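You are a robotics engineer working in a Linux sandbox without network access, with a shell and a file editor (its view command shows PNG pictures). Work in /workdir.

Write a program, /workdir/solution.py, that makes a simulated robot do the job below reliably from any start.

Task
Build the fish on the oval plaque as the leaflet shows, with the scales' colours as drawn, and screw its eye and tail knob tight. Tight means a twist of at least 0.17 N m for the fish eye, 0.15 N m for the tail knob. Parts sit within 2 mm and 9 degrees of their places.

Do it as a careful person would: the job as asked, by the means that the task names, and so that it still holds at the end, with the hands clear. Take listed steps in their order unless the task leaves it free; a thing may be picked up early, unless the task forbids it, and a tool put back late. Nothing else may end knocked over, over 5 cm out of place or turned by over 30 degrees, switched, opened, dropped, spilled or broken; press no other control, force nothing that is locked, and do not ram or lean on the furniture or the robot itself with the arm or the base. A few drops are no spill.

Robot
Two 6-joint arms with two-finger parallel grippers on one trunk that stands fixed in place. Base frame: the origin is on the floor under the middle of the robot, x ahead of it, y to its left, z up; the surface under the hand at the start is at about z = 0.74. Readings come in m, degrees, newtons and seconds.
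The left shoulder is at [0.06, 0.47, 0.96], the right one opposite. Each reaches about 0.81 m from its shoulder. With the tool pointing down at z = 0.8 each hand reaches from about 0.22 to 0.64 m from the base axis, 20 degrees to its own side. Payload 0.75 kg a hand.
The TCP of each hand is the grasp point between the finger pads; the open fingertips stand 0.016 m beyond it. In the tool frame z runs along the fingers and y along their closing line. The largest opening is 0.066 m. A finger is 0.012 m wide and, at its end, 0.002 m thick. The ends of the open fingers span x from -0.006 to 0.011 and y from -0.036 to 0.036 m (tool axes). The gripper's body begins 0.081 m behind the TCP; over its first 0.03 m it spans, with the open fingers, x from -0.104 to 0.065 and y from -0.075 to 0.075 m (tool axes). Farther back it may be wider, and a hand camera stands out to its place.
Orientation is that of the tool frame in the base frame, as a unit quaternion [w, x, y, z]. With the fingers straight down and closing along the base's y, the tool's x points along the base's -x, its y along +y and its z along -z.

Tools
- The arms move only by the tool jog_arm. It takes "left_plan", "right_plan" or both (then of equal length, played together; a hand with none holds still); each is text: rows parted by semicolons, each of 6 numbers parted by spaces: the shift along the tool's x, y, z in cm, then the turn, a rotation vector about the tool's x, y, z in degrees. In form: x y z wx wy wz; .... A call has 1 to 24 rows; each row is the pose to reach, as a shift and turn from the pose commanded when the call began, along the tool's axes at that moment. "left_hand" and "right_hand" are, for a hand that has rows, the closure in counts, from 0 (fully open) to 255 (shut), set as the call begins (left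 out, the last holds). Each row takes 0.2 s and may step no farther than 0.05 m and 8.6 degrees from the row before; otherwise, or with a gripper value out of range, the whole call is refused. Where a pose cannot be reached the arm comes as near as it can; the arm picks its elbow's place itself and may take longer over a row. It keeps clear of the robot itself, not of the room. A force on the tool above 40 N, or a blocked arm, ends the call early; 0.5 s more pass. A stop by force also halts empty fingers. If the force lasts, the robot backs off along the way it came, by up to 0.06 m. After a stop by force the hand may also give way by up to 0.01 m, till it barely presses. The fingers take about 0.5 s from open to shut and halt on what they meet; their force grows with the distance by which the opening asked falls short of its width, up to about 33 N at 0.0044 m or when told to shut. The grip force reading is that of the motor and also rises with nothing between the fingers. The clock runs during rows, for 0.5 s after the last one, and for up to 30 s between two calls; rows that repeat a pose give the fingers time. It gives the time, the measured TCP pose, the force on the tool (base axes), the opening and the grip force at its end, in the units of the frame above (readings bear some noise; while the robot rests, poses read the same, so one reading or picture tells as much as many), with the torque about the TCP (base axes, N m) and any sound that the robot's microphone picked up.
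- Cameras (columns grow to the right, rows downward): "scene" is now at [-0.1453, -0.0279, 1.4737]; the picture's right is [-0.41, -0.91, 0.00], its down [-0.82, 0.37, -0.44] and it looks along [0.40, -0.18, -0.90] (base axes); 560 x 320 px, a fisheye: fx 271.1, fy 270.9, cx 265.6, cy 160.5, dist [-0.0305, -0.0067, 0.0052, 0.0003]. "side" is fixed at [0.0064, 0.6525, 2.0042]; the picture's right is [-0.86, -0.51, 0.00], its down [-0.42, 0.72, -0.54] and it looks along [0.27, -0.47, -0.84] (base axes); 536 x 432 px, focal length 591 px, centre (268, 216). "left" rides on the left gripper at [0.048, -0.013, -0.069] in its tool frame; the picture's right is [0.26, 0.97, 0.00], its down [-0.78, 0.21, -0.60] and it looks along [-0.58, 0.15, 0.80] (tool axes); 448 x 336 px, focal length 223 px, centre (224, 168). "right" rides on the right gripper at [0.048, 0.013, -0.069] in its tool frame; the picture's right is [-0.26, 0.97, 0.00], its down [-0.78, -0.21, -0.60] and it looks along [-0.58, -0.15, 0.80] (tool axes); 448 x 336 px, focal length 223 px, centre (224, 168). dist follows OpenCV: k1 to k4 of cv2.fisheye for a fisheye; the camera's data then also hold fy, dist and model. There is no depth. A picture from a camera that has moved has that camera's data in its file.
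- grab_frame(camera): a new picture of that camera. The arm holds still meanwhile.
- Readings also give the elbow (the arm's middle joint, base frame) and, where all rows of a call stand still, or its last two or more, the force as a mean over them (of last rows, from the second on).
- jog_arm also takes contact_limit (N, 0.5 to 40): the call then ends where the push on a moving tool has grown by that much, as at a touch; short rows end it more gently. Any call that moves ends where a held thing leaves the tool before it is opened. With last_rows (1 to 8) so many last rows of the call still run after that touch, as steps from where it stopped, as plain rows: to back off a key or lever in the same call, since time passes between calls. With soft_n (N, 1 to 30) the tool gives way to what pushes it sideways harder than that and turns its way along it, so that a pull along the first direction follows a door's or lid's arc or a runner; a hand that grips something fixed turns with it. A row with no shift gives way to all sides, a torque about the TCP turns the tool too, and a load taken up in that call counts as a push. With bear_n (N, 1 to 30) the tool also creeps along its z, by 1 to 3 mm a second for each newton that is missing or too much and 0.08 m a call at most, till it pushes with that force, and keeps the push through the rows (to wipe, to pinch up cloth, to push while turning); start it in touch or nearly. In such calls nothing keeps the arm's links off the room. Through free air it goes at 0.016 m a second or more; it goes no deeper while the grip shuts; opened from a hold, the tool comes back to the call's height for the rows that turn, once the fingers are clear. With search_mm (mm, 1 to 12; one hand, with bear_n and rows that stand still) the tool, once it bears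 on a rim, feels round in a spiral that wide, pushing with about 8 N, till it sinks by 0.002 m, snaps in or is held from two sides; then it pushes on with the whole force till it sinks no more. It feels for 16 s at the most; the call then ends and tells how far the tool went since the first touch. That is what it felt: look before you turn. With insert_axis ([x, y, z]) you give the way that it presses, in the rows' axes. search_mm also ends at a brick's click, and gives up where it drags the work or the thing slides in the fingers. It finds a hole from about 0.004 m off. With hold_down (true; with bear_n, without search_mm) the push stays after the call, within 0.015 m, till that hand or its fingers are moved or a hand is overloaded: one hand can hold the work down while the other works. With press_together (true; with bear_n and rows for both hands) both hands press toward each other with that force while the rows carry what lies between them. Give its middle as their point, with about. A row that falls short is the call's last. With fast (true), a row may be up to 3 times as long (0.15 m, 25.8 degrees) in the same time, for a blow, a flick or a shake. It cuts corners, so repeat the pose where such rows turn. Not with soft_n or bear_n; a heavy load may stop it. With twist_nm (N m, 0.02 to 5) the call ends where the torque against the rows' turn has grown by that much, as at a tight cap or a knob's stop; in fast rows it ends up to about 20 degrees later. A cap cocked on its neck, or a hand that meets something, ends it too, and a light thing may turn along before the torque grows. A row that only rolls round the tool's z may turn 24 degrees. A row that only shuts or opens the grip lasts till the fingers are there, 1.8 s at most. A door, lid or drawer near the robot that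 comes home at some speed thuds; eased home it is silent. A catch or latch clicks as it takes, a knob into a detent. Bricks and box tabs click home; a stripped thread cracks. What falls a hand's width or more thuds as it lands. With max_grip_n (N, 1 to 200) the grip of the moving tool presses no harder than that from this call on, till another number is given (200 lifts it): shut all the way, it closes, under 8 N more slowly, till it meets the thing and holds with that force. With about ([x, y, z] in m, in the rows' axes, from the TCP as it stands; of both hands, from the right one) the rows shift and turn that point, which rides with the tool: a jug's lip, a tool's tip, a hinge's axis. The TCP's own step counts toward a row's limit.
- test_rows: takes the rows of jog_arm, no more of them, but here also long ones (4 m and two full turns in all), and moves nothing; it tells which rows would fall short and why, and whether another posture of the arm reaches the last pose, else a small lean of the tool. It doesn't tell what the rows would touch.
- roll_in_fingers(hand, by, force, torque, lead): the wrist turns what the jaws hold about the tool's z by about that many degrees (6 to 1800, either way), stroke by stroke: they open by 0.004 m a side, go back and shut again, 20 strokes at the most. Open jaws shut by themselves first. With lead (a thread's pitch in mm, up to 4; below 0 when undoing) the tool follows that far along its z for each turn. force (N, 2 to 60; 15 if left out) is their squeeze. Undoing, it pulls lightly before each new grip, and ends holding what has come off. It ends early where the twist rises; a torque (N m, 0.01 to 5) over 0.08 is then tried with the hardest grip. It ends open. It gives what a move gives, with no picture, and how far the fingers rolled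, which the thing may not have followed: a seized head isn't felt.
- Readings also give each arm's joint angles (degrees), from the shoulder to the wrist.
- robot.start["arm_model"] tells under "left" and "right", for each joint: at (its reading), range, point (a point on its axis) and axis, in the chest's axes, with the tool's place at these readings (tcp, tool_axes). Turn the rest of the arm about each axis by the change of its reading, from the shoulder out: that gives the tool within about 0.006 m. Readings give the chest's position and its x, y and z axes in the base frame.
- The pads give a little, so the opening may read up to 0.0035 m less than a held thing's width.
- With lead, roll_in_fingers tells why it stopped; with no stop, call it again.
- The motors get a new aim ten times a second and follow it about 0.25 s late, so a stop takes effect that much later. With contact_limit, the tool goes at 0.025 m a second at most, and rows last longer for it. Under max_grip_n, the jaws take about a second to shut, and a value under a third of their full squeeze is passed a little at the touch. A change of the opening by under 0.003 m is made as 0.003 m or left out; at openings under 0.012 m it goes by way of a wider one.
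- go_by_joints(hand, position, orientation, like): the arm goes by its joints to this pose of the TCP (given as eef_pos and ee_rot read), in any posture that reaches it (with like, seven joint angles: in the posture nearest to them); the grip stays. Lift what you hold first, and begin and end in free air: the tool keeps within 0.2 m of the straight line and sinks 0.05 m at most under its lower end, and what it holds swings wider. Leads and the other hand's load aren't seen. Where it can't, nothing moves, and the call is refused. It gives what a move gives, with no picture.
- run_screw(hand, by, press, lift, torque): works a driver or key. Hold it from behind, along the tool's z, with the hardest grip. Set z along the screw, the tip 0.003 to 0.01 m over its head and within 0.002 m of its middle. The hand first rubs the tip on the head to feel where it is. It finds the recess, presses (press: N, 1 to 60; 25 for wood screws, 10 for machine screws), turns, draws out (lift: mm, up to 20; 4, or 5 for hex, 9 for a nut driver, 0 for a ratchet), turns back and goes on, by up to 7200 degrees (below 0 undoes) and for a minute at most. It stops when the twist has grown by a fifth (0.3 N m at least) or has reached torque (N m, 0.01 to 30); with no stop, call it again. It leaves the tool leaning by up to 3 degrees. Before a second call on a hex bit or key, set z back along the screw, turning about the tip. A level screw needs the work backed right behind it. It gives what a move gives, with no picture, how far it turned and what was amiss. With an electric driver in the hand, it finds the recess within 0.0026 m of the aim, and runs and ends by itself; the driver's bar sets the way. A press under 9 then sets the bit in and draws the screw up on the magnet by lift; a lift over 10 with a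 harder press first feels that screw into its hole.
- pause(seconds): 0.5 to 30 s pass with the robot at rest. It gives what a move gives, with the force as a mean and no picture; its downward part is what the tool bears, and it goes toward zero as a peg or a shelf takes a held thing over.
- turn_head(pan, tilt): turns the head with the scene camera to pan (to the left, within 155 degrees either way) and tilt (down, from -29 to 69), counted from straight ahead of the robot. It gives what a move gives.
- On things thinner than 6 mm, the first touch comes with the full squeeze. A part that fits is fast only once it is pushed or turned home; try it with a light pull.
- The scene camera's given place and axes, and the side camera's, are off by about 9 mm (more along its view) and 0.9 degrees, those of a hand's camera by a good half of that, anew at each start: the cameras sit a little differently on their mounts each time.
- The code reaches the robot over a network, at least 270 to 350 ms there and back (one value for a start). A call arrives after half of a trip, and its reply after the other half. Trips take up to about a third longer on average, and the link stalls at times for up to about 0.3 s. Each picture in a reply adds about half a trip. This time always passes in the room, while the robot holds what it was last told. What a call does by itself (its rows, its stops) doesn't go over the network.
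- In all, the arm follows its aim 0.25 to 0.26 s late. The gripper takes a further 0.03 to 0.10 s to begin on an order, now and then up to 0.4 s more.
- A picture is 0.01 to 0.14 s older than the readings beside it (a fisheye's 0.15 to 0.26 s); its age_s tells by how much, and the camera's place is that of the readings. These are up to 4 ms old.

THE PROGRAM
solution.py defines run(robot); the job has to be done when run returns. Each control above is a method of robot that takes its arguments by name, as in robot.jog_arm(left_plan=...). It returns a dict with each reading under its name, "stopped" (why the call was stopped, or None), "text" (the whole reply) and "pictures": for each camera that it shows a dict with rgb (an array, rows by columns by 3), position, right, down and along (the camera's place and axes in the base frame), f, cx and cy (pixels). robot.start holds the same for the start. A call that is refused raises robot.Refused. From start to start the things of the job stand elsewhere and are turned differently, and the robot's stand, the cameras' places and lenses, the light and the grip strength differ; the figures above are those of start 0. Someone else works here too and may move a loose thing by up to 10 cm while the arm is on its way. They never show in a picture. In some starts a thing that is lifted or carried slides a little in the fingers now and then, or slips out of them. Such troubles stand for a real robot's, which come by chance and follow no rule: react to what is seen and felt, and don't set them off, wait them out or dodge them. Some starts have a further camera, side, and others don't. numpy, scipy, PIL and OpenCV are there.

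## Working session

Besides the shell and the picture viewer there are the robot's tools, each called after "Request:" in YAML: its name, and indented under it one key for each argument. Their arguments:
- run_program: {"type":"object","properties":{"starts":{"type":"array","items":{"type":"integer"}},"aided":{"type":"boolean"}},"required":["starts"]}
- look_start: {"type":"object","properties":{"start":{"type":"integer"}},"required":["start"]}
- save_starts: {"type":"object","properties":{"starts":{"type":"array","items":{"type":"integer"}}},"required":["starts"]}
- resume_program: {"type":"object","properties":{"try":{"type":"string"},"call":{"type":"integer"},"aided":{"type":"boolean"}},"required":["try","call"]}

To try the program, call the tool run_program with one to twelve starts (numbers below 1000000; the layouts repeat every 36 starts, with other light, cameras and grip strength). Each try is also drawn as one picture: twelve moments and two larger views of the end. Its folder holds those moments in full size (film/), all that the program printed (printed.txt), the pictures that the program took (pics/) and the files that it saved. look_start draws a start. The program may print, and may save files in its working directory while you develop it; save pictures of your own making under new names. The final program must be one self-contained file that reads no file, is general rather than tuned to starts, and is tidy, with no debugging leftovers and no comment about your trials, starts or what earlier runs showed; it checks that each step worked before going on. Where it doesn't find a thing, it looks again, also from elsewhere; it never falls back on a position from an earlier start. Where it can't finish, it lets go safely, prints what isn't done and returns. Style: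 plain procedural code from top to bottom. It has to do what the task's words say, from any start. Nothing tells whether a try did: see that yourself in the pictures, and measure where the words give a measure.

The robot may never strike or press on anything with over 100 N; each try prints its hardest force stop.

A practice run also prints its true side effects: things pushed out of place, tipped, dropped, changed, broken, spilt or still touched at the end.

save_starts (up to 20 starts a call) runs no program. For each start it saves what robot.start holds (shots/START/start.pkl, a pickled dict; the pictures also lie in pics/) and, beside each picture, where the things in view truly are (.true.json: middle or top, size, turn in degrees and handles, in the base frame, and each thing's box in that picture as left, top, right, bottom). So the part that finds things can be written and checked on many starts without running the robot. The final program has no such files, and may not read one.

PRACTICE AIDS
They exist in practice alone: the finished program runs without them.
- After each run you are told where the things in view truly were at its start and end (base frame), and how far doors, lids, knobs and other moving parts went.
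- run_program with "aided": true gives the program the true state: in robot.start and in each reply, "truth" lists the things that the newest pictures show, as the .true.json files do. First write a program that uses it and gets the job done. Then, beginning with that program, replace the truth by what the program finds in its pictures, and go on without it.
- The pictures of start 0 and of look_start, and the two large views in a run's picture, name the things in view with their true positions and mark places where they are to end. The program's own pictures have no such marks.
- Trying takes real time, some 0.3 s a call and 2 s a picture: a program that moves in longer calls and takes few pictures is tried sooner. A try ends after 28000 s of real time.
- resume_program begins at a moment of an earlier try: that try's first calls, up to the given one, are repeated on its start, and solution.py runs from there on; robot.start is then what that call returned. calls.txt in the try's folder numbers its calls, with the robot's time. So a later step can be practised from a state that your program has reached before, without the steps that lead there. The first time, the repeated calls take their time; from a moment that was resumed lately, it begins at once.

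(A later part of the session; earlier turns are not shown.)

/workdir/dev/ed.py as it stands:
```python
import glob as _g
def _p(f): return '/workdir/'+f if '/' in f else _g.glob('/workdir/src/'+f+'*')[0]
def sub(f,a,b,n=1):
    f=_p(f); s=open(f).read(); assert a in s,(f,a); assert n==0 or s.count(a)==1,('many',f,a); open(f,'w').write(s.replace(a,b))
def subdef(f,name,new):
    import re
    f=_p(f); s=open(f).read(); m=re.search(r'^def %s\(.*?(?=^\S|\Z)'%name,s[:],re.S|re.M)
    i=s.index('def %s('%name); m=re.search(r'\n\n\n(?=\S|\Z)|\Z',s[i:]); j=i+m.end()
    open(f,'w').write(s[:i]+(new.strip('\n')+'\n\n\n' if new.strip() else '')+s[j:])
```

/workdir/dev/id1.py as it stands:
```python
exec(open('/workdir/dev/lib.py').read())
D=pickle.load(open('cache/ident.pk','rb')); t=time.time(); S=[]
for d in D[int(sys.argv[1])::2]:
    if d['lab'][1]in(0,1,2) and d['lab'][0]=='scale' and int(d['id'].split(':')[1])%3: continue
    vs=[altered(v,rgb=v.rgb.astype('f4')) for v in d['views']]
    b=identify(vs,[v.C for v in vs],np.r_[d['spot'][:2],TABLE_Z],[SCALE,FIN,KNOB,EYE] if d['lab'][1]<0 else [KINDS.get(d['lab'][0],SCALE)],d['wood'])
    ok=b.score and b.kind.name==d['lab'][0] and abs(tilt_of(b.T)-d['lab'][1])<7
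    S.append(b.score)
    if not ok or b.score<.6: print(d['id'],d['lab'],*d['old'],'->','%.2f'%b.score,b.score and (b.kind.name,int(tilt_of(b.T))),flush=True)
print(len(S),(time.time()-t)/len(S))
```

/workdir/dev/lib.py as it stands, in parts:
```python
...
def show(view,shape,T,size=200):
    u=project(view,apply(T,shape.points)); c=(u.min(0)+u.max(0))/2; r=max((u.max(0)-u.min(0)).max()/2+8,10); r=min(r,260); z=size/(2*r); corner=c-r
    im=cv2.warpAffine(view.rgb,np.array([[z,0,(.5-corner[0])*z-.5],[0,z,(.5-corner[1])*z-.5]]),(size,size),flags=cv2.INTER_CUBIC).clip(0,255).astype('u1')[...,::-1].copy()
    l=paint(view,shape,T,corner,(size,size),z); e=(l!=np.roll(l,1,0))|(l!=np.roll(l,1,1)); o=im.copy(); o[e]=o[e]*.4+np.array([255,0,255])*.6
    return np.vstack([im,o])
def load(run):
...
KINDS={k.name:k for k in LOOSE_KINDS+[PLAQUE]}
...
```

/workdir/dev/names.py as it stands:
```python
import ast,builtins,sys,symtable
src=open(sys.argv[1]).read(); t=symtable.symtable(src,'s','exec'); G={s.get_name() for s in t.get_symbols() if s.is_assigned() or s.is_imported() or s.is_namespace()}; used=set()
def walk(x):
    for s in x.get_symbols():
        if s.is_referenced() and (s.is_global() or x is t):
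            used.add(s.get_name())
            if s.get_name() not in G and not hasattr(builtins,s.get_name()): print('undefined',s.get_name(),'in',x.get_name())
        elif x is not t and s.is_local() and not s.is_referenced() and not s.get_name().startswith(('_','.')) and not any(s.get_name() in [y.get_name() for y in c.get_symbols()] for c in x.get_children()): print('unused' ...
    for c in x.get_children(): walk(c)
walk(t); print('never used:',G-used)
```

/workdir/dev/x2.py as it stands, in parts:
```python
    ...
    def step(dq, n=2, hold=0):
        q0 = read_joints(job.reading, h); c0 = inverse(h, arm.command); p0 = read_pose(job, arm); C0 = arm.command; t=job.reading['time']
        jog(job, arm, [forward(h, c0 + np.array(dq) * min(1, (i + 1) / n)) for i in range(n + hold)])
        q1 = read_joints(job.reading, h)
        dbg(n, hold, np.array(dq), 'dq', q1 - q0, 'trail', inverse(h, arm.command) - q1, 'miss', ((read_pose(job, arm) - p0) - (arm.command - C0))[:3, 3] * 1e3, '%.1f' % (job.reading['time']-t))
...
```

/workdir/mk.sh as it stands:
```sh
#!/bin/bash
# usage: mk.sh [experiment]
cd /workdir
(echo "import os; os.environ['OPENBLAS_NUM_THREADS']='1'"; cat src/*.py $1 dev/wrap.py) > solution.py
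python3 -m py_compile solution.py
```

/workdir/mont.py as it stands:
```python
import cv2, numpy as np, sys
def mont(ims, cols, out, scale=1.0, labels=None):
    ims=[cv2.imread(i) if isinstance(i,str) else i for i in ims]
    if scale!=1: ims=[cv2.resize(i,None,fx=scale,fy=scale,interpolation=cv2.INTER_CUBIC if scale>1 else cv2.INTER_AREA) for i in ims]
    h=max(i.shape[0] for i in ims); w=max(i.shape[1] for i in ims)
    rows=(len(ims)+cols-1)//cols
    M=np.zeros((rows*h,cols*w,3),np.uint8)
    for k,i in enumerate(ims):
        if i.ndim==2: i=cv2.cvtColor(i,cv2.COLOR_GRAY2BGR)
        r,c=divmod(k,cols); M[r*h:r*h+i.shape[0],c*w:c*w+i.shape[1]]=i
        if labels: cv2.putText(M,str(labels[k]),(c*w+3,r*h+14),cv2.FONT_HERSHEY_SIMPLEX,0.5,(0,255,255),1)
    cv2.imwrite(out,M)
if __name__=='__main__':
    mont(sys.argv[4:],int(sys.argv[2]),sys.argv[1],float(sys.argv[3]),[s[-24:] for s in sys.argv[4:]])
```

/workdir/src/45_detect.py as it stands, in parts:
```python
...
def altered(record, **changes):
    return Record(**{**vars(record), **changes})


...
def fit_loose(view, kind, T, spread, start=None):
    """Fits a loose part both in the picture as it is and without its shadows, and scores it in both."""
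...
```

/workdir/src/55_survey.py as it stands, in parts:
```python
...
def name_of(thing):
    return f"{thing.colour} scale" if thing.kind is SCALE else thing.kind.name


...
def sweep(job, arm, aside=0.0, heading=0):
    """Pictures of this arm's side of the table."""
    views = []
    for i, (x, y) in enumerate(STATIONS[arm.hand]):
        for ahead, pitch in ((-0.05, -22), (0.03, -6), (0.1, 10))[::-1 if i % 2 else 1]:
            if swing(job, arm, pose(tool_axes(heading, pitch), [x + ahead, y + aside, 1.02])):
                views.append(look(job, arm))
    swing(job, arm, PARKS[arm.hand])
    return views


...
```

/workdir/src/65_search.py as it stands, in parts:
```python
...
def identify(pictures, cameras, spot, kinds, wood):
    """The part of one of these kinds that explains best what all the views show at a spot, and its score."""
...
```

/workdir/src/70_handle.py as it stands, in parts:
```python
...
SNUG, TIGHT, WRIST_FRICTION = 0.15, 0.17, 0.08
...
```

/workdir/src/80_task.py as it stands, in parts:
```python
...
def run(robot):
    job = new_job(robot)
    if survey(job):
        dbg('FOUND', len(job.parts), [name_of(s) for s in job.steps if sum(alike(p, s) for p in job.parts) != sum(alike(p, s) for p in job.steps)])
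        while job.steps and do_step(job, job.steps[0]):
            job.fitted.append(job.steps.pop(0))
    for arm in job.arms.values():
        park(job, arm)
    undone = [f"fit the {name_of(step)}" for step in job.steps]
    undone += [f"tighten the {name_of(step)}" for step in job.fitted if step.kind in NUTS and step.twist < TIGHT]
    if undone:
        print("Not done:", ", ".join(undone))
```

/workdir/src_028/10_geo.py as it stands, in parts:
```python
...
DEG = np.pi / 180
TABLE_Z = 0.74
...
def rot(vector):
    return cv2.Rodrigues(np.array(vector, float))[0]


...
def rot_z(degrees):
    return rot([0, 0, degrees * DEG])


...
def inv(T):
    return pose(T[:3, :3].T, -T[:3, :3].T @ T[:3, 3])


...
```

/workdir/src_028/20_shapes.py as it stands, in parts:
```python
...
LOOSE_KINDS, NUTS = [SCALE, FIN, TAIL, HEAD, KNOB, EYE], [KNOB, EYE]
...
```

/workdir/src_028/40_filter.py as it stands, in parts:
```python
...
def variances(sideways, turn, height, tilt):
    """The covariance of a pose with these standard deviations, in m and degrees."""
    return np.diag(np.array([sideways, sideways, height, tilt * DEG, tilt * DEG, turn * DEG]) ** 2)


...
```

```bash
cd /workdir && python3 - <<'E'
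exec(open('dev/ed.py').read())
subdef('10','tool_axes','''
def tool_axes(heading, pitch=0):
    """Fingers down, leaning by pitch toward the heading, with the camera trailing."""
    return rot_z(heading) @ rot([0, -pitch * DEG, 0]) @ np.diag([-1., 1, -1])
''')
sub('80','''    undone = [f"fit the {name_of(step)}" for step in job.steps]
    undone += [f"tighten the {name_of(step)}" for step in job.fitted if step.kind in NUTS and step.twist < TIGHT]
    if undone:
        print("Not done:", ", ".join(undone))
''','''    nuts = [step for step in job.fitted if step.kind in NUTS]
    undone = [f"fit the {name_of(step)}" for step in job.steps]
    undone += [f"tighten the {name_of(nut)}" for nut in nuts if nut.twist < TIGHT]
    if undone:
        print("Not done:", ", ".join(undone))
    else:
        print("The fish is built:", ", ".join(f"{name_of(nut)} at {nut.twist:.2f} N m" for nut in nuts))
''')
E
cat > fin.sh <<'E'
#!/bin/bash
cd /workdir
cat src/*.py | grep -vE '^\s*(dbg|snapshot)\(' | python3 -c "import sys; print(sys.stdin.read().rstrip())" > ${1:-solution.py}
python3 -m py_compile ${1:-solution.py}
E
chmod +x fin.sh; ./fin.sh /tmp/final.py; wc /tmp/final.py; python3 dev/names.py /tmp/final.py; grep -nE 'dbg|snapshot|truth|_N\b|\bU\b' /tmp/final.py; awk 'length>124' /tmp/final.py | wc -l
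(timeout 560 python3 dev/id1.py 0 > /tmp/a0 2>&1 & timeout 560 python3 dev/id1.py 1 > /tmp/a1 2>&1; wait); cat /tmp/a0 /tmp/a1 | cut -c1-130
```

```text
  2106  13368 100361 /tmp/final.py
unused mass in sag_levers
unused x in turned
unused y in turned
unused middle in all_round
unused outline in all_round
unused cost in all_round
unused slope in all_round
unused middle in make_kind
unused labels in coverage
unused colours in fit_shape
unused glare in fit_shape
unused points in fit_mount
unused good in fit_mount
unused edge in fit_mount
unused blade in finger_mask
unused loop in finger_mask
unused middle in table_hue
unused coarse in levels_for
unused pixels in levels_for
unused wood in colour_of
unused a in line
unused b in line
unused thing in without
unused kind in of_kind
unused plaque in silhouettes
unused free in track_work
unused board in measure_plaque
unused surest in survey
unused job in spot_efforts
unused crowded in plan_move
unused efforts in plan_move
unused width in hand_outline
unused distance in viewpoint
unused axes in viewpoint
unused job in missing_kinds
unused camera in unexplained
unused lifts in odd_spots
unused wood in identify
unused spread in identify
unused kind in measure_load
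unused carry in measure_load
unused aside in dab
unused turn in dab
unused failures in next_plan
never used: {'run', 'heading'}
8
36:151 ('?tail knob', -1) 0.68 tail knob 89 -> 0.73 ('tail knob', 89)
36:194 ('?eye', -1) 0.64 eye 86 -> 0.74 ('eye', 86)
36:334 ('fin', 166) 0.47 fin 165 -> 0.52 ('fin', 165)
42:91 ('?tail knob', -1) 0.56 tail knob 87 -> 0.64 ('tail knob', 88)
42:223 ('scale', 142) 0.78 scale 1 -> 0.81 ('scale', 0)
42:382 ('?eye', -1) 0.58 eye 89 -> 0.30 ('eye', 92)
42:414 ('?eye', -1) 0.57 eye 90 -> 0.35 ('eye', 2)
42:442 ('?eye', -1) 0.56 eye 90 -> 0.30 ('eye', 91)
36:176 ('?tail knob', -1) 0.74 tail knob 4 -> 0.78 ('tail knob', 5)
36:324 ('fin', 166) 0.47 fin 165 -> 0.51 ('fin', 166)
36:344 ('fin', 166) 0.47 fin 166 -> 0.51 ('fin', 166)
37:198 ('scale', 138) 0.64 scale 139 -> 0.77 ('scale', 0)
37:259 ('?tail knob', -1) 0.69 tail knob 5 -> 0.76 ('tail knob', 3)
42:66 ('?tail knob', -1) 0.85 tail knob 176 -> 0.90 ('tail knob', 179)
42:120 ('?tail knob', -1) 0.77 tail knob 4 -> 0.81 ('tail knob', 5)
42:211 ('scale', 142) 0.54 scale 145 -> 0.58 ('scale', 146)
42:368 ('?eye', -1) 0.55 eye 90 -> 0.00 0
42:396 ('?eye', -1) 0.57 eye 89 -> 0.36 ('eye', 1)
42:428 ('?eye', -1) 0.54 eye 89 -> 0.29 ('eye', 90)
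```

```bash
cd /workdir && grep -n "heading" src/*.py | grep -v '"""' | cut -c1-140; cat > dev/id3.py <<'E'
exec(open('/workdir/dev/lib.py').read())
D=pickle.load(open('cache/ident.pk','rb')); ims=[];lab=[]; so=stands_out
def stands_out(*a): return True
for d in D:
    if d['id'] not in sys.argv[1:]: continue
    vs=[altered(v,rgb=v.rgb.astype('f4')) for v in d['views']]
    kind=KINDS[d['lab'][0].strip('?')]
    b=identify(vs,[v.C for v in vs],np.r_[d['spot'][:2],TABLE_Z],[kind],d['wood'])
    for u in vs:
        T=inv(u.C)@b.T; f=fit_loose(u,kind,T,variances(.003,3,.003,3)); print(d['id'],'%.2f'%b.score,so(u,kind,f.T)); ims.append(show(u,kind.shape,f.T,150)); lab.append(d['id'])
mont(ims,8,'/workdir/v/a.png',1,lab)
E
python3 dev/id3.py 42:368 42:382 42:223 37:198
```

```text
src/10_geo.py:91:def tool_axes(heading, pitch=0):
src/10_geo.py:93:    return rot_z(heading) @ rot([0, -pitch * DEG, 0]) @ np.diag([-1., 1, -1])
src/55_survey.py:142:def sweep(job, arm, aside=0.0, heading=0):
src/55_survey.py:147:            if swing(job, arm, pose(tool_axes(heading, pitch), [x + ahead, y + aside, 1.02])):
src/60_plan.py:5:GRASP_AXES = np.array([[tool_axes(heading, pitch) for pitch in PITCHES] for heading in HEADINGS])
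37:198 0.77 True
37:198 0.77 True
42:223 0.81 True
42:223 0.81 True
42:368 0.56 False
42:368 0.56 False
42:382 0.53 False
42:382 0.53 False
```

View /workdir/v/a.png

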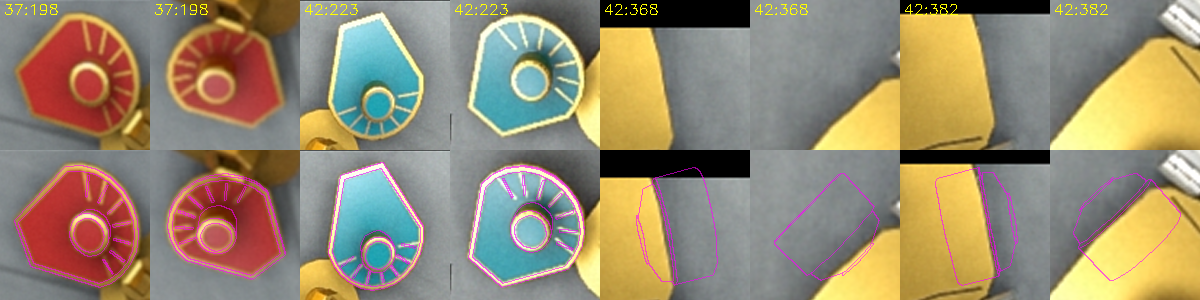

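```bash
cd /workdir && ./mk.sh && tail -3 solution.py
```

```text
    t = _tm.time()
    try: _run(robot)
    finally: print('real %.0f s, cpu %.0f s' % (_tm.time() - t, _tm.process_time()))
```

Request:
run_program:
  starts: [68,69,70,71,72,73,74,75,76,77,78,79]

```text
start 68: the program ran to its end; ended at 1860 s after 848 calls; force stops 0; side effects: none; picture: runs/030_start68/film.png
truly, at the start (base frame, m): oval plaque middle [0.375, -0.248, 0.764], turned -90.0 degrees; fish tail middle [0.453, -0.508, 0.748], turned -88.0 degrees; fish fin middle [0.47, -0.713, 0.749], turned 101.0 degrees; fish fin middle [0.225, -0.731, 0.749], turned 102.0 degrees; teal fish scale middle [0.55, 0.071, 0.75], turned -170.0 degrees; red fish scale middle [0.326, 0.231, 0.75], turned 10.0 degrees; red fish scale middle [0.329, 0.032, 0.75], turned -116.0 degrees; white fish scale middle [0.575, -0.186, 0.75], turned 103.0 degrees; teal fish scale middle [0.546, -0.109, 0.75], turned -2.0 degrees; white fish scale middle [0.604, 0.218, 0.75], turned 43.0 degrees; teal fish scale middle [0.506, 0.0, 0.75], turned -148.0 degrees; red fish scale middle [0.253, 0.039, 0.751], turned -67.0 degrees; red fish scale middle [0.254, 0.164, 0.75], turned 161.0 degrees; teal fish scale middle [0.353, -0.034, 0.75], turned 173.0 degrees; red fish scale middle [0.399, 0.256, 0.75], turned 163.0 degrees; white fish scale middle [0.435, 0.076, 0.75], turned -37.0 degrees
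truly, at the end (base frame, m): oval plaque middle [0.375, -0.248, 0.764], turned -90.0 degrees; fish tail middle [0.375, -0.152, 0.764], turned -90.0 degrees; fish fin middle [0.45, -0.217, 0.765], turned 40.0 degrees; fish fin middle [0.301, -0.217, 0.765], turned 141.0 degrees; teal fish scale middle [0.315, -0.285, 0.766], turned -89.0 degrees; red fish scale middle [0.355, -0.285, 0.766], turned -89.0 degrees; red fish scale middle [0.395, -0.239, 0.766], turned -90.0 degrees; white fish scale middle [0.415, -0.262, 0.766], turned -90.0 degrees; teal fish scale middle [0.375, -0.262, 0.766], turned -90.0 degrees; white fish scale middle [0.375, -0.309, 0.766], turned -90.0 degrees; teal fish scale middle [0.435, -0.286, 0.766], turned -90.0 degrees; red fish scale middle [0.355, -0.24, 0.766], turned -90.0 degrees; red fish scale middle [0.335, -0.309, 0.766], turned -90.0 degrees; teal fish scale middle [0.375, -0.217, 0.766], turned -90.0 degrees; red fish scale middle [0.415, -0.309, 0.766], turned -90.0 degrees; white fish scale middle [0.335, -0.262, 0.766], turned -89.0 degrees
Not done: fit the head, fit the tail knob, fit the eye
real 3057 s, cpu 546 s

start 69: the program ran to its end; ended at 1545 s after 775 calls; force stops 0; side effects: none; picture: runs/030_start69/film.png
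truly, at the start (base frame, m): oval plaque middle [0.418, -0.216, 0.764], turned -89.0 degrees; fish tail middle [0.432, -0.497, 0.748], turned 14.0 degrees; fish fin middle [0.588, -0.495, 0.749], turned 155.0 degrees; fish fin middle [0.428, -0.633, 0.749], turned -1.0 degrees; teal fish scale middle [0.223, 0.023, 0.75], turned -59.0 degrees; red fish scale middle [0.329, 0.327, 0.75], turned -143.0 degrees; red fish scale middle [0.437, 0.288, 0.75], turned -9.0 degrees; white fish scale middle [0.539, 0.208, 0.75], turned 74.0 degrees; teal fish scale middle [0.457, 0.127, 0.75], turned -131.0 degrees; white fish scale middle [0.269, 0.093, 0.75], turned -98.0 degrees; teal fish scale middle [0.582, 0.084, 0.75], turned -91.0 degrees; red fish scale middle [0.34, 0.106, 0.75], turned 81.0 degrees; red fish scale middle [0.259, 0.209, 0.75], turned -114.0 degrees; teal fish scale middle [0.412, 0.028, 0.751], turned -136.0 degrees; red fish scale middle [0.332, 0.007, 0.751], turned -82.0 degrees; white fish scale middle [0.513, 0.021, 0.75], turned -109.0 degrees
truly, at the end (base frame, m): oval plaque middle [0.409, -0.222, 0.764], turned -89.0 degrees; fish tail middle [0.409, -0.126, 0.764], turned -90.0 degrees; fish fin middle [0.334, -0.191, 0.765], turned 140.0 degrees; fish fin middle [0.484, -0.19, 0.765], turned 41.0 degrees; teal fish scale middle [0.41, -0.236, 0.766], turned -89.0 degrees; red fish scale middle [0.45, -0.281, 0.766], turned -90.0 degrees; red fish scale middle [0.39, -0.259, 0.766], turned -89.0 degrees; white fish scale middle [0.37, -0.236, 0.766], turned -90.0 degrees; teal fish scale middle [0.47, -0.258, 0.766], turned -89.0 degrees; white fish scale middle [0.45, -0.235, 0.766], turned -90.0 degrees; teal fish scale middle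 [0.35, -0.259, 0.766], turned -89.0 degrees; red fish scale middle [0.389, -0.213, 0.766], turned -89.0 degrees; red fish scale middle [0.37, -0.282, 0.766], turned -90.0 degrees; teal fish scale middle [0.409, -0.19, 0.766], turned -89.0 degrees; red fish scale middle [0.429, -0.213, 0.766], turned -90.0 degrees; white fish scale middle [0.41, -0.282, 0.766], turned -89.0 degrees
The fish is built: tail knob at 0.24 N m, eye at 0.24 N m
real 2952 s, cpu 242 s

start 70: the program ran to its end; ended at 1727 s after 881 calls; force stops 0; side effects: none; picture: runs/030_start70/film.png
truly, at the start (base frame, m): oval plaque middle [0.425, -0.148, 0.764], turned -90.0 degrees; fish tail middle [0.487, -0.413, 0.748], turned -176.0 degrees; fish fin middle [0.513, -0.532, 0.749], turned 22.0 degrees; fish fin middle [0.618, -0.488, 0.749], turned -85.0 degrees; teal fish scale middle [0.642, 0.161, 0.75], turned 10.0 degrees; red fish scale middle [0.451, 0.299, 0.75], turned -42.0 degrees; red fish scale middle [0.353, 0.13, 0.75], turned -4.0 degrees; white fish scale middle [0.439, 0.067, 0.75], turned 176.0 degrees; teal fish scale middle [0.551, 0.099, 0.751], turned -85.0 degrees; white fish scale middle [0.6, 0.019, 0.75], turned 138.0 degrees; teal fish scale middle [0.573, 0.253, 0.75], turned 92.0 degrees; red fish scale middle [0.327, 0.356, 0.75], turned -118.0 degrees; red fish scale middle [0.317, 0.236, 0.751], turned -105.0 degrees; teal fish scale middle [0.408, 0.218, 0.75], turned 105.0 degrees; red fish scale middle [0.472, 0.374, 0.75], turned 15.0 degrees; white fish scale middle [0.434, 0.133, 0.751], turned -40.0 degrees
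truly, at the end (base frame, m): oval plaque middle [0.423, -0.15, 0.764], turned -90.0 degrees; fish tail middle [0.424, -0.054, 0.764], turned -91.0 degrees; fish fin middle [0.349, -0.118, 0.765], turned 139.0 degrees; fish fin middle [0.498, -0.119, 0.765], turned 40.0 degrees; teal fish scale middle [0.363, -0.186, 0.766], turned -91.0 degrees; red fish scale middle [0.403, -0.187, 0.766], turned -90.0 degrees; red fish scale middle [0.403, -0.141, 0.766], turned -91.0 degrees; white fish scale middle [0.463, -0.164, 0.766], turned -91.0 degrees; teal fish scale middle [0.483, -0.187, 0.766], turned -90.0 degrees; white fish scale middle [0.423, -0.21, 0.766], turned -90.0 degrees; teal fish scale middle [0.423, -0.164, 0.766], turned -91.0 degrees; red fish scale middle [0.463, -0.21, 0.766], turned -90.0 degrees; red fish scale middle [0.443, -0.187, 0.766], turned -90.0 degrees; teal fish scale middle [0.423, -0.118, 0.766], turned -90.0 degrees; red fish scale middle [0.383, -0.21, 0.766], turned -92.0 degrees; white fish scale middle [0.383, -0.164, 0.766], turned -90.0 degrees
The fish is built: tail knob at 0.33 N m, eye at 0.29 N m
real 3194 s, cpu 273 s

start 71: the program ran to its end; ended at 1600 s after 807 calls; force stops 0; side effects: none; picture: runs/030_start71/film.png
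truly, at the start (base frame, m): oval plaque middle [0.425, -0.248, 0.764], turned -90.0 degrees; fish tail middle [0.52, -0.512, 0.748], turned -157.0 degrees; fish fin middle [0.659, -0.527, 0.749], turned 134.0 degrees; fish fin middle [0.574, -0.651, 0.749], turned 127.0 degrees; teal fish scale middle [0.531, 0.258, 0.75], turned -6.0 degrees; red fish scale middle [0.342, 0.211, 0.75], turned 6.0 degrees; red fish scale middle [0.266, 0.077, 0.751], turned -123.0 degrees; white fish scale middle [0.366, -0.029, 0.75], turned -164.0 degrees; teal fish scale middle [0.38, 0.128, 0.75], turned 130.0 degrees; white fish scale middle [0.35, 0.043, 0.751], turned -111.0 degrees; teal fish scale middle [0.623, 0.197, 0.75], turned 101.0 degrees; red fish scale middle [0.559, -0.009, 0.75], turned 64.0 degrees; red fish scale middle [0.409, 0.264, 0.75], turned 1.0 degrees; teal fish scale middle [0.442, 0.031, 0.75], turned 132.0 degrees; red fish scale middle [0.485, 0.105, 0.75], turned -48.0 degrees; white fish scale middle [0.458, 0.19, 0.75], turned 119.0 degrees
truly, at the end (base frame, m): oval plaque middle [0.417, -0.253, 0.764], turned -90.0 degrees; fish tail middle [0.417, -0.158, 0.764], turned -90.0 degrees; fish fin middle [0.342, -0.222, 0.765], turned 140.0 degrees; fish fin middle [0.492, -0.223, 0.765], turned 39.0 degrees; teal fish scale middle [0.476, -0.291, 0.766], turned -90.0 degrees; red fish scale middle [0.396, -0.291, 0.766], turned -90.0 degrees; red fish scale middle [0.397, -0.245, 0.766], turned -90.0 degrees; white fish scale middle [0.457, -0.268, 0.766], turned -90.0 degrees; teal fish scale middle [0.417, -0.268, 0.766], turned -90.0 degrees; white fish scale middle [0.377, -0.268, 0.766], turned -90.0 degrees; teal fish scale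 middle [0.357, -0.29, 0.766], turned -90.0 degrees; red fish scale middle [0.377, -0.314, 0.766], turned -90.0 degrees; red fish scale middle [0.456, -0.314, 0.766], turned -91.0 degrees; teal fish scale middle [0.417, -0.222, 0.766], turned -91.0 degrees; red fish scale middle [0.436, -0.291, 0.766], turned -90.0 degrees; white fish scale middle [0.416, -0.314, 0.766], turned -90.0 degrees
The fish is built: tail knob at 0.24 N m, eye at 0.30 N m
real 3058 s, cpu 275 s

start 72: the program ran to its end; ended at 1719 s after 856 calls; force stops 0; side effects: none; picture: runs/030_start72/film.png
truly, at the start (base frame, m): oval plaque middle [0.405, -0.175, 0.764], turned -92.0 degrees; fish tail middle [0.645, -0.545, 0.748], turned 109.0 degrees; fish fin middle [0.64, -0.416, 0.749], turned -16.0 degrees; fish fin middle [0.342, -0.626, 0.749], turned -139.0 degrees; teal fish scale middle [0.307, 0.258, 0.75], turned 129.0 degrees; red fish scale middle [0.505, 0.243, 0.75], turned -140.0 degrees; red fish scale middle [0.56, 0.321, 0.75], turned -23.0 degrees; white fish scale middle [0.593, -0.125, 0.75], turned -141.0 degrees; teal fish scale middle [0.492, 0.111, 0.75], turned 59.0 degrees; white fish scale middle [0.563, 0.144, 0.75], turned 166.0 degrees; teal fish scale middle [0.371, 0.398, 0.75], turned -22.0 degrees; red fish scale middle [0.3, 0.142, 0.75], turned -115.0 degrees; red fish scale middle [0.434, 0.209, 0.75], turned -85.0 degrees; teal fish scale middle [0.414, 0.097, 0.75], turned -119.0 degrees; red fish scale middle [0.592, -0.03, 0.75], turned -164.0 degrees; white fish scale middle [0.417, 0.327, 0.75], turned 22.0 degrees
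truly, at the end (base frame, m): oval plaque middle [0.4, -0.177, 0.764], turned -92.0 degrees; fish tail middle [0.404, -0.081, 0.764], turned -92.0 degrees; fish fin middle [0.326, -0.143, 0.765], turned 137.0 degrees; fish fin middle [0.476, -0.149, 0.765], turned 38.0 degrees; teal fish scale middle [0.399, -0.191, 0.766], turned -91.0 degrees; red fish scale middle [0.378, -0.214, 0.766], turned -92.0 degrees; red fish scale middle [0.437, -0.239, 0.766], turned -93.0 degrees; white fish scale middle [0.439, -0.193, 0.766], turned -92.0 degrees; teal fish scale middle [0.458, -0.217, 0.766], turned -92.0 degrees; white fish scale middle [0.398, -0.237, 0.766], turned -91.0 degrees; teal fish scale middle [0.339, -0.212, 0.766], turned -91.0 degrees; red fish scale middle [0.38, -0.168, 0.766], turned -92.0 degrees; red fish scale middle [0.418, -0.215, 0.766], turned -92.0 degrees; teal fish scale middle [0.401, -0.145, 0.766], turned -92.0 degrees; red fish scale middle [0.358, -0.236, 0.766], turned -91.0 degrees; white fish scale middle [0.359, -0.19, 0.766], turned -92.0 degrees
The fish is built: tail knob at 0.29 N m, eye at 0.20 N m
real 3144 s, cpu 255 s

start 73: the program ran to its end; ended at 1603 s after 800 calls; force stops 0; side effects: none; picture: runs/030_start73/film.png
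truly, at the start (base frame, m): oval plaque middle [0.375, -0.248, 0.764], turned -90.0 degrees; fish tail middle [0.531, -0.577, 0.748], turned 68.0 degrees; fish fin middle [0.519, -0.732, 0.749], turned 41.0 degrees; fish fin middle [0.409, -0.743, 0.749], turned 25.0 degrees; teal fish scale middle [0.492, 0.259, 0.75], turned 64.0 degrees; red fish scale middle [0.415, 0.272, 0.75], turned 160.0 degrees; red fish scale middle [0.334, 0.104, 0.75], turned 89.0 degrees; white fish scale middle [0.4, -0.024, 0.751], turned -92.0 degrees; teal fish scale middle [0.469, 0.023, 0.751], turned -41.0 degrees; white fish scale middle [0.265, 0.05, 0.75], turned 168.0 degrees; teal fish scale middle [0.471, 0.114, 0.75], turned -74.0 degrees; red fish scale middle [0.334, 0.226, 0.75], turned -138.0 degrees; red fish scale middle [0.242, 0.123, 0.75], turned -18.0 degrees; teal fish scale middle [0.55, 0.086, 0.75], turned 81.0 degrees; red fish scale middle [0.334, 0.026, 0.751], turned -63.0 degrees; white fish scale middle [0.398, 0.137, 0.75], turned -110.0 degrees
truly, at the end (base frame, m): oval plaque middle [0.371, -0.251, 0.764], turned -90.0 degrees; fish tail middle [0.371, -0.156, 0.764], turned -90.0 degrees; fish fin middle [0.296, -0.22, 0.765], turned 139.0 degrees; fish fin middle [0.446, -0.221, 0.765], turned 40.0 degrees; teal fish scale middle [0.43, -0.289, 0.766], turned -90.0 degrees; red fish scale middle [0.41, -0.312, 0.766], turned -90.0 degrees; red fish scale middle [0.39, -0.289, 0.766], turned -90.0 degrees; white fish scale middle [0.41, -0.266, 0.766], turned -90.0 degrees; teal fish scale middle [0.371, -0.22, 0.766], turned -90.0 degrees; white fish scale middle [0.331, -0.265, 0.766], turned -91.0 degrees; teal fish scale middle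 [0.37, -0.266, 0.766], turned -91.0 degrees; red fish scale middle [0.35, -0.288, 0.766], turned -90.0 degrees; red fish scale middle [0.33, -0.311, 0.766], turned -91.0 degrees; teal fish scale middle [0.31, -0.288, 0.766], turned -91.0 degrees; red fish scale middle [0.391, -0.243, 0.766], turned -90.0 degrees; white fish scale middle [0.37, -0.312, 0.766], turned -90.0 degrees
The fish is built: tail knob at 0.31 N m, eye at 0.27 N m
real 3022 s, cpu 244 s

start 74: the program ran to its end; ended at 1640 s after 834 calls; force stops 0; side effects: none; picture: runs/030_start74/film.png
truly, at the start (base frame, m): oval plaque middle [0.417, -0.209, 0.764], turned -87.0 degrees; fish tail middle [0.465, -0.476, 0.748], turned 70.0 degrees; fish fin middle [0.242, -0.636, 0.749], turned -97.0 degrees; fish fin middle [0.506, -0.638, 0.749], turned -149.0 degrees; teal fish scale middle [0.233, -0.035, 0.75], turned -119.0 degrees; red fish scale middle [0.427, 0.313, 0.75], turned -108.0 degrees; red fish scale middle [0.212, 0.185, 0.751], turned -114.0 degrees; white fish scale middle [0.481, 0.081, 0.75], turned 87.0 degrees; teal fish scale middle [0.599, 0.233, 0.75], turned 38.0 degrees; white fish scale middle [0.344, 0.034, 0.751], turned -73.0 degrees; teal fish scale middle [0.417, 0.045, 0.75], turned 75.0 degrees; red fish scale middle [0.218, 0.11, 0.751], turned -67.0 degrees; red fish scale middle [0.283, 0.232, 0.75], turned -72.0 degrees; teal fish scale middle [0.553, 0.132, 0.75], turned -103.0 degrees; red fish scale middle [0.551, 0.034, 0.75], turned 157.0 degrees; white fish scale middle [0.291, 0.343, 0.75], turned 166.0 degrees
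truly, at the end (base frame, m): oval plaque middle [0.413, -0.212, 0.764], turned -85.0 degrees; fish tail middle [0.405, -0.117, 0.764], turned -85.0 degrees; fish fin middle [0.335, -0.187, 0.765], turned 144.0 degrees; fish fin middle [0.484, -0.176, 0.765], turned 45.0 degrees; teal fish scale middle [0.41, -0.181, 0.766], turned -85.0 degrees; red fish scale middle [0.436, -0.248, 0.766], turned -85.0 degrees; red fish scale middle [0.457, -0.27, 0.766], turned -86.0 degrees; white fish scale middle [0.418, -0.272, 0.766], turned -85.0 degrees; teal fish scale middle [0.475, -0.245, 0.766], turned -85.0 degrees; white fish scale middle [0.454, -0.224, 0.766], turned -86.0 degrees; teal fish scale middle [0.414, -0.227, 0.766], turned -85.0 degrees; red fish scale middle [0.395, -0.251, 0.766], turned -85.0 degrees; red fish scale middle [0.392, -0.206, 0.766], turned -85.0 degrees; teal fish scale middle [0.356, -0.254, 0.766], turned -85.0 degrees; red fish scale middle [0.377, -0.276, 0.766], turned -86.0 degrees; white fish scale middle [0.374, -0.23, 0.766], turned -86.0 degrees
The fish is built: tail knob at 0.24 N m, eye at 0.25 N m
real 3162 s, cpu 256 s

start 75: the program ran to its end; ended at 1901 s after 965 calls; force stops 0; side effects: none; picture: runs/030_start75/film.png
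truly, at the start (base frame, m): oval plaque middle [0.425, -0.148, 0.764], turned -90.0 degrees; fish tail middle [0.662, -0.469, 0.748], turned -159.0 degrees; fish fin middle [0.525, -0.61, 0.749], turned -92.0 degrees; fish fin middle [0.404, -0.65, 0.749], turned -24.0 degrees; teal fish scale middle [0.333, 0.41, 0.75], turned 25.0 degrees; red fish scale middle [0.349, 0.131, 0.75], turned 3.0 degrees; red fish scale middle [0.615, 0.106, 0.75], turned -40.0 degrees; white fish scale middle [0.637, 0.207, 0.75], turned 92.0 degrees; teal fish scale middle [0.568, 0.298, 0.75], turned 138.0 degrees; white fish scale middle [0.521, 0.401, 0.75], turned 1.0 degrees; teal fish scale middle [0.44, 0.248, 0.75], turned -119.0 degrees; red fish scale middle [0.307, 0.21, 0.75], turned 44.0 degrees; red fish scale middle [0.422, 0.132, 0.75], turned 87.0 degrees; teal fish scale middle [0.489, 0.073, 0.75], turned 179.0 degrees; red fish scale middle [0.349, 0.339, 0.75], turned -155.0 degrees; white fish scale middle [0.522, 0.145, 0.75], turned 170.0 degrees
truly, at the end (base frame, m): oval plaque middle [0.421, -0.151, 0.764], turned -91.0 degrees; fish tail middle [0.422, -0.055, 0.764], turned -91.0 degrees; fish fin middle [0.496, -0.12, 0.765], turned 39.0 degrees; fish fin middle [0.347, -0.119, 0.765], turned 139.0 degrees; teal fish scale middle [0.421, -0.165, 0.766], turned -91.0 degrees; red fish scale middle [0.401, -0.142, 0.766], turned -91.0 degrees; red fish scale middle [0.381, -0.211, 0.766], turned -91.0 degrees; white fish scale middle [0.421, -0.211, 0.766], turned -90.0 degrees; teal fish scale middle [0.481, -0.189, 0.766], turned -91.0 degrees; white fish scale middle [0.381, -0.165, 0.766], turned -91.0 degrees; teal fish scale middle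 [0.422, -0.119, 0.766], turned -90.0 degrees; red fish scale middle [0.401, -0.188, 0.766], turned -91.0 degrees; red fish scale middle [0.441, -0.188, 0.766], turned -90.0 degrees; teal fish scale middle [0.361, -0.187, 0.766], turned -90.0 degrees; red fish scale middle [0.461, -0.212, 0.766], turned -91.0 degrees; white fish scale middle [0.461, -0.166, 0.766], turned -91.0 degrees
The fish is built: tail knob at 0.21 N m, eye at 0.29 N m
real 3460 s, cpu 325 s

start 76: the program ran to its end; ended at 1643 s after 793 calls; force stops 0; side effects: none; picture: runs/030_start76/film.png
truly, at the start (base frame, m): oval plaque middle [0.394, -0.403, 0.764], turned -90.0 degrees; fish tail middle [0.468, -0.691, 0.748], turned -81.0 degrees; fish fin middle [0.624, -0.711, 0.749], turned -171.0 degrees; fish fin middle [0.527, -0.861, 0.749], turned -173.0 degrees; teal fish scale middle [0.345, 0.168, 0.75], turned 97.0 degrees; red fish scale middle [0.434, 0.115, 0.75], turned -126.0 degrees; red fish scale middle [0.223, -0.077, 0.751], turned -110.0 degrees; white fish scale middle [0.395, -0.156, 0.751], turned -85.0 degrees; teal fish scale middle [0.484, -0.103, 0.75], turned -112.0 degrees; white fish scale middle [0.236, -0.009, 0.75], turned 88.0 degrees; teal fish scale middle [0.651, -0.147, 0.75], turned -43.0 degrees; red fish scale middle [0.454, -0.03, 0.75], turned 23.0 degrees; red fish scale middle [0.303, 0.009, 0.75], turned 32.0 degrees; teal fish scale middle [0.498, -0.181, 0.751], turned -99.0 degrees; red fish scale middle [0.303, -0.107, 0.75], turned -122.0 degrees; white fish scale middle [0.561, -0.1, 0.75], turned -7.0 degrees
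truly, at the end (base frame, m): oval plaque middle [0.388, -0.405, 0.764], turned -91.0 degrees; fish tail middle [0.391, -0.309, 0.764], turned -91.0 degrees; fish fin middle [0.314, -0.372, 0.765], turned 139.0 degrees; fish fin middle [0.464, -0.376, 0.765], turned 38.0 degrees; teal fish scale middle [0.447, -0.444, 0.766], turned -92.0 degrees; red fish scale middle [0.427, -0.467, 0.766], turned -91.0 degrees; red fish scale middle [0.407, -0.443, 0.766], turned -90.0 degrees; white fish scale middle [0.428, -0.421, 0.766], turned -91.0 degrees; teal fish scale middle [0.388, -0.419, 0.766], turned -92.0 degrees; white fish scale middle [0.348, -0.418, 0.766], turned -92.0 degrees; teal fish scale middle [0.327, -0.441, 0.766], turned -91.0 degrees; red fish scale middle [0.368, -0.396, 0.766], turned -91.0 degrees; red fish scale middle [0.347, -0.464, 0.766], turned -91.0 degrees; teal fish scale middle [0.389, -0.373, 0.766], turned -91.0 degrees; red fish scale middle [0.408, -0.397, 0.766], turned -92.0 degrees; white fish scale middle [0.387, -0.465, 0.766], turned -91.0 degrees
The fish is built: tail knob at 0.24 N m, eye at 0.25 N m
real 3216 s, cpu 324 s

start 77: the program ran to its end; ended at 1752 s after 903 calls; force stops 0; side effects: none; picture: runs/030_start77/film.png
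truly, at the start (base frame, m): oval plaque middle [0.418, -0.151, 0.764], turned -92.0 degrees; fish tail middle [0.434, -0.461, 0.748], turned -87.0 degrees; fish fin middle [0.584, -0.498, 0.749], turned 173.0 degrees; fish fin middle [0.431, -0.598, 0.749], turned 165.0 degrees; teal fish scale middle [0.32, 0.185, 0.75], turned 152.0 degrees; red fish scale middle [0.592, 0.073, 0.75], turned 179.0 degrees; red fish scale middle [0.232, 0.148, 0.751], turned -143.0 degrees; white fish scale middle [0.221, 0.299, 0.75], turned 108.0 degrees; teal fish scale middle [0.447, 0.16, 0.75], turned -168.0 degrees; white fish scale middle [0.337, 0.414, 0.75], turned 140.0 degrees; teal fish scale middle [0.617, 0.163, 0.75], turned 35.0 degrees; red fish scale middle [0.349, 0.114, 0.75], turned -92.0 degrees; red fish scale middle [0.328, 0.339, 0.75], turned 88.0 degrees; teal fish scale middle [0.446, 0.088, 0.75], turned 163.0 degrees; red fish scale middle [0.528, 0.146, 0.75], turned -17.0 degrees; white fish scale middle [0.415, 0.286, 0.75], turned 17.0 degrees
truly, at the end (base frame, m): oval plaque middle [0.41, -0.156, 0.764], turned -90.0 degrees; fish tail middle [0.41, -0.061, 0.764], turned -91.0 degrees; fish fin middle [0.336, -0.125, 0.765], turned 140.0 degrees; fish fin middle [0.485, -0.126, 0.765], turned 40.0 degrees; teal fish scale middle [0.41, -0.125, 0.766], turned -90.0 degrees; red fish scale middle [0.37, -0.217, 0.766], turned -90.0 degrees; red fish scale middle [0.43, -0.194, 0.766], turned -90.0 degrees; white fish scale middle [0.41, -0.217, 0.766], turned -90.0 degrees; teal fish scale middle [0.47, -0.194, 0.766], turned -90.0 degrees; white fish scale middle [0.37, -0.171, 0.766], turned -90.0 degrees; teal fish scale middle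 [0.35, -0.194, 0.766], turned -91.0 degrees; red fish scale middle [0.39, -0.148, 0.766], turned -90.0 degrees; red fish scale middle [0.39, -0.194, 0.766], turned -91.0 degrees; teal fish scale middle [0.41, -0.171, 0.766], turned -90.0 degrees; red fish scale middle [0.45, -0.217, 0.766], turned -90.0 degrees; white fish scale middle [0.45, -0.171, 0.766], turned -90.0 degrees
The fish is built: tail knob at 0.30 N m, eye at 0.38 N m
real 3255 s, cpu 286 s

start 78: the program ran to its end; ended at 1856 s after 953 calls; force stops 14, the hardest at 60 N; side effects: none; picture: runs/030_start78/film.png
truly, at the start (base frame, m): oval plaque middle [0.375, -0.198, 0.764], turned -90.0 degrees; fish tail middle [0.499, -0.504, 0.748], turned -60.0 degrees; fish fin middle [0.584, -0.657, 0.749], turned 87.0 degrees; fish fin middle [0.34, -0.643, 0.749], turned 19.0 degrees; teal fish scale middle [0.323, 0.167, 0.751], turned -65.0 degrees; red fish scale middle [0.44, 0.302, 0.75], turned -141.0 degrees; red fish scale middle [0.266, 0.317, 0.75], turned 150.0 degrees; white fish scale middle [0.226, 0.169, 0.75], turned 21.0 degrees; teal fish scale middle [0.296, 0.245, 0.75], turned -151.0 degrees; white fish scale middle [0.318, 0.086, 0.751], turned -108.0 degrees; teal fish scale middle [0.459, 0.104, 0.751], turned -138.0 degrees; red fish scale middle [0.21, 0.045, 0.751], turned -69.0 degrees; red fish scale middle [0.285, 0.018, 0.75], turned -81.0 degrees; teal fish scale middle [0.605, 0.154, 0.75], turned -130.0 degrees; red fish scale middle [0.589, 0.077, 0.75], turned -98.0 degrees; white fish scale middle [0.47, 0.02, 0.75], turned -67.0 degrees
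truly, at the end (base frame, m): oval plaque middle [0.373, -0.2, 0.764], turned -91.0 degrees; fish tail middle [0.374, -0.104, 0.764], turned -91.0 degrees; fish fin middle [0.299, -0.168, 0.765], turned 139.0 degrees; fish fin middle [0.448, -0.17, 0.765], turned 40.0 degrees; teal fish scale middle [0.373, -0.215, 0.766], turned -91.0 degrees; red fish scale middle [0.353, -0.237, 0.766], turned -91.0 degrees; red fish scale middle [0.412, -0.261, 0.766], turned -92.0 degrees; white fish scale middle [0.372, -0.26, 0.766], turned -90.0 degrees; teal fish scale middle [0.432, -0.238, 0.766], turned -90.0 degrees; white fish scale middle [0.413, -0.215, 0.766], turned -91.0 degrees; teal fish scale middle [0.373, -0.168, 0.766], turned -91.0 degrees; red fish scale middle [0.353, -0.191, 0.766], turned -91.0 degrees; red fish scale middle [0.393, -0.191, 0.766], turned -91.0 degrees; teal fish scale middle [0.313, -0.236, 0.766], turned -91.0 degrees; red fish scale middle [0.332, -0.26, 0.766], turned -91.0 degrees; white fish scale middle [0.333, -0.214, 0.766], turned -91.0 degrees
The fish is built: tail knob at 0.27 N m, eye at 0.35 N m
real 3701 s, cpu 344 s

start 79: the program ran to its end; ended at 2479 s after 1102 calls; force stops 0; side effects: none; picture: runs/030_start79/film.png
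truly, at the start (base frame, m): oval plaque middle [0.425, -0.148, 0.764], turned -90.0 degrees; fish tail middle [0.489, -0.438, 0.748], turned 173.0 degrees; fish fin middle [0.613, -0.49, 0.749], turned -132.0 degrees; fish fin middle [0.323, -0.605, 0.749], turned 42.0 degrees; teal fish scale middle [0.37, 0.224, 0.751], turned -62.0 degrees; red fish scale middle [0.441, 0.368, 0.75], turned -157.0 degrees; red fish scale middle [0.267, 0.231, 0.751], turned -105.0 degrees; white fish scale middle [0.585, 0.164, 0.75], turned -129.0 degrees; teal fish scale middle [0.594, -0.13, 0.75], turned -166.0 degrees; white fish scale middle [0.297, 0.316, 0.75], turned 160.0 degrees; teal fish scale middle [0.516, 0.162, 0.75], turned -81.0 degrees; red fish scale middle [0.44, 0.253, 0.75], turned -159.0 degrees; red fish scale middle [0.573, 0.247, 0.75], turned 167.0 degrees; teal fish scale middle [0.581, 0.075, 0.75], turned -128.0 degrees; red fish scale middle [0.307, 0.073, 0.75], turned 87.0 degrees; white fish scale middle [0.509, 0.083, 0.751], turned -56.0 degrees
truly, at the end (base frame, m): oval plaque middle [0.418, -0.151, 0.764], turned -89.0 degrees; fish tail middle [0.416, -0.055, 0.764], turned -89.0 degrees; fish fin middle [0.343, -0.122, 0.765], turned 140.0 degrees; fish fin middle [0.492, -0.119, 0.765], turned 41.0 degrees; teal fish scale middle [0.418, -0.166, 0.766], turned -89.0 degrees; red fish scale middle [0.459, -0.211, 0.766], turned -89.0 degrees; red fish scale middle [0.439, -0.189, 0.766], turned -90.0 degrees; white fish scale middle [0.419, -0.212, 0.766], turned -89.0 degrees; teal fish scale middle [0.417, -0.12, 0.766], turned -90.0 degrees; white fish scale middle [0.458, -0.165, 0.766], turned -89.0 degrees; teal fish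 scale middle [0.478, -0.188, 0.766], turned -89.0 degrees; red fish scale middle [0.399, -0.189, 0.766], turned -90.0 degrees; red fish scale middle [0.379, -0.213, 0.766], turned -89.0 degrees; teal fish scale middle [0.359, -0.19, 0.766], turned -89.0 degrees; red fish scale middle [0.438, -0.143, 0.766], turned -89.0 degrees; white fish scale middle [0.378, -0.166, 0.766], turned -89.0 degrees
The fish is built: tail knob at 0.32 N m, eye at 0.24 N m
real 4298 s, cpu 575 s
```

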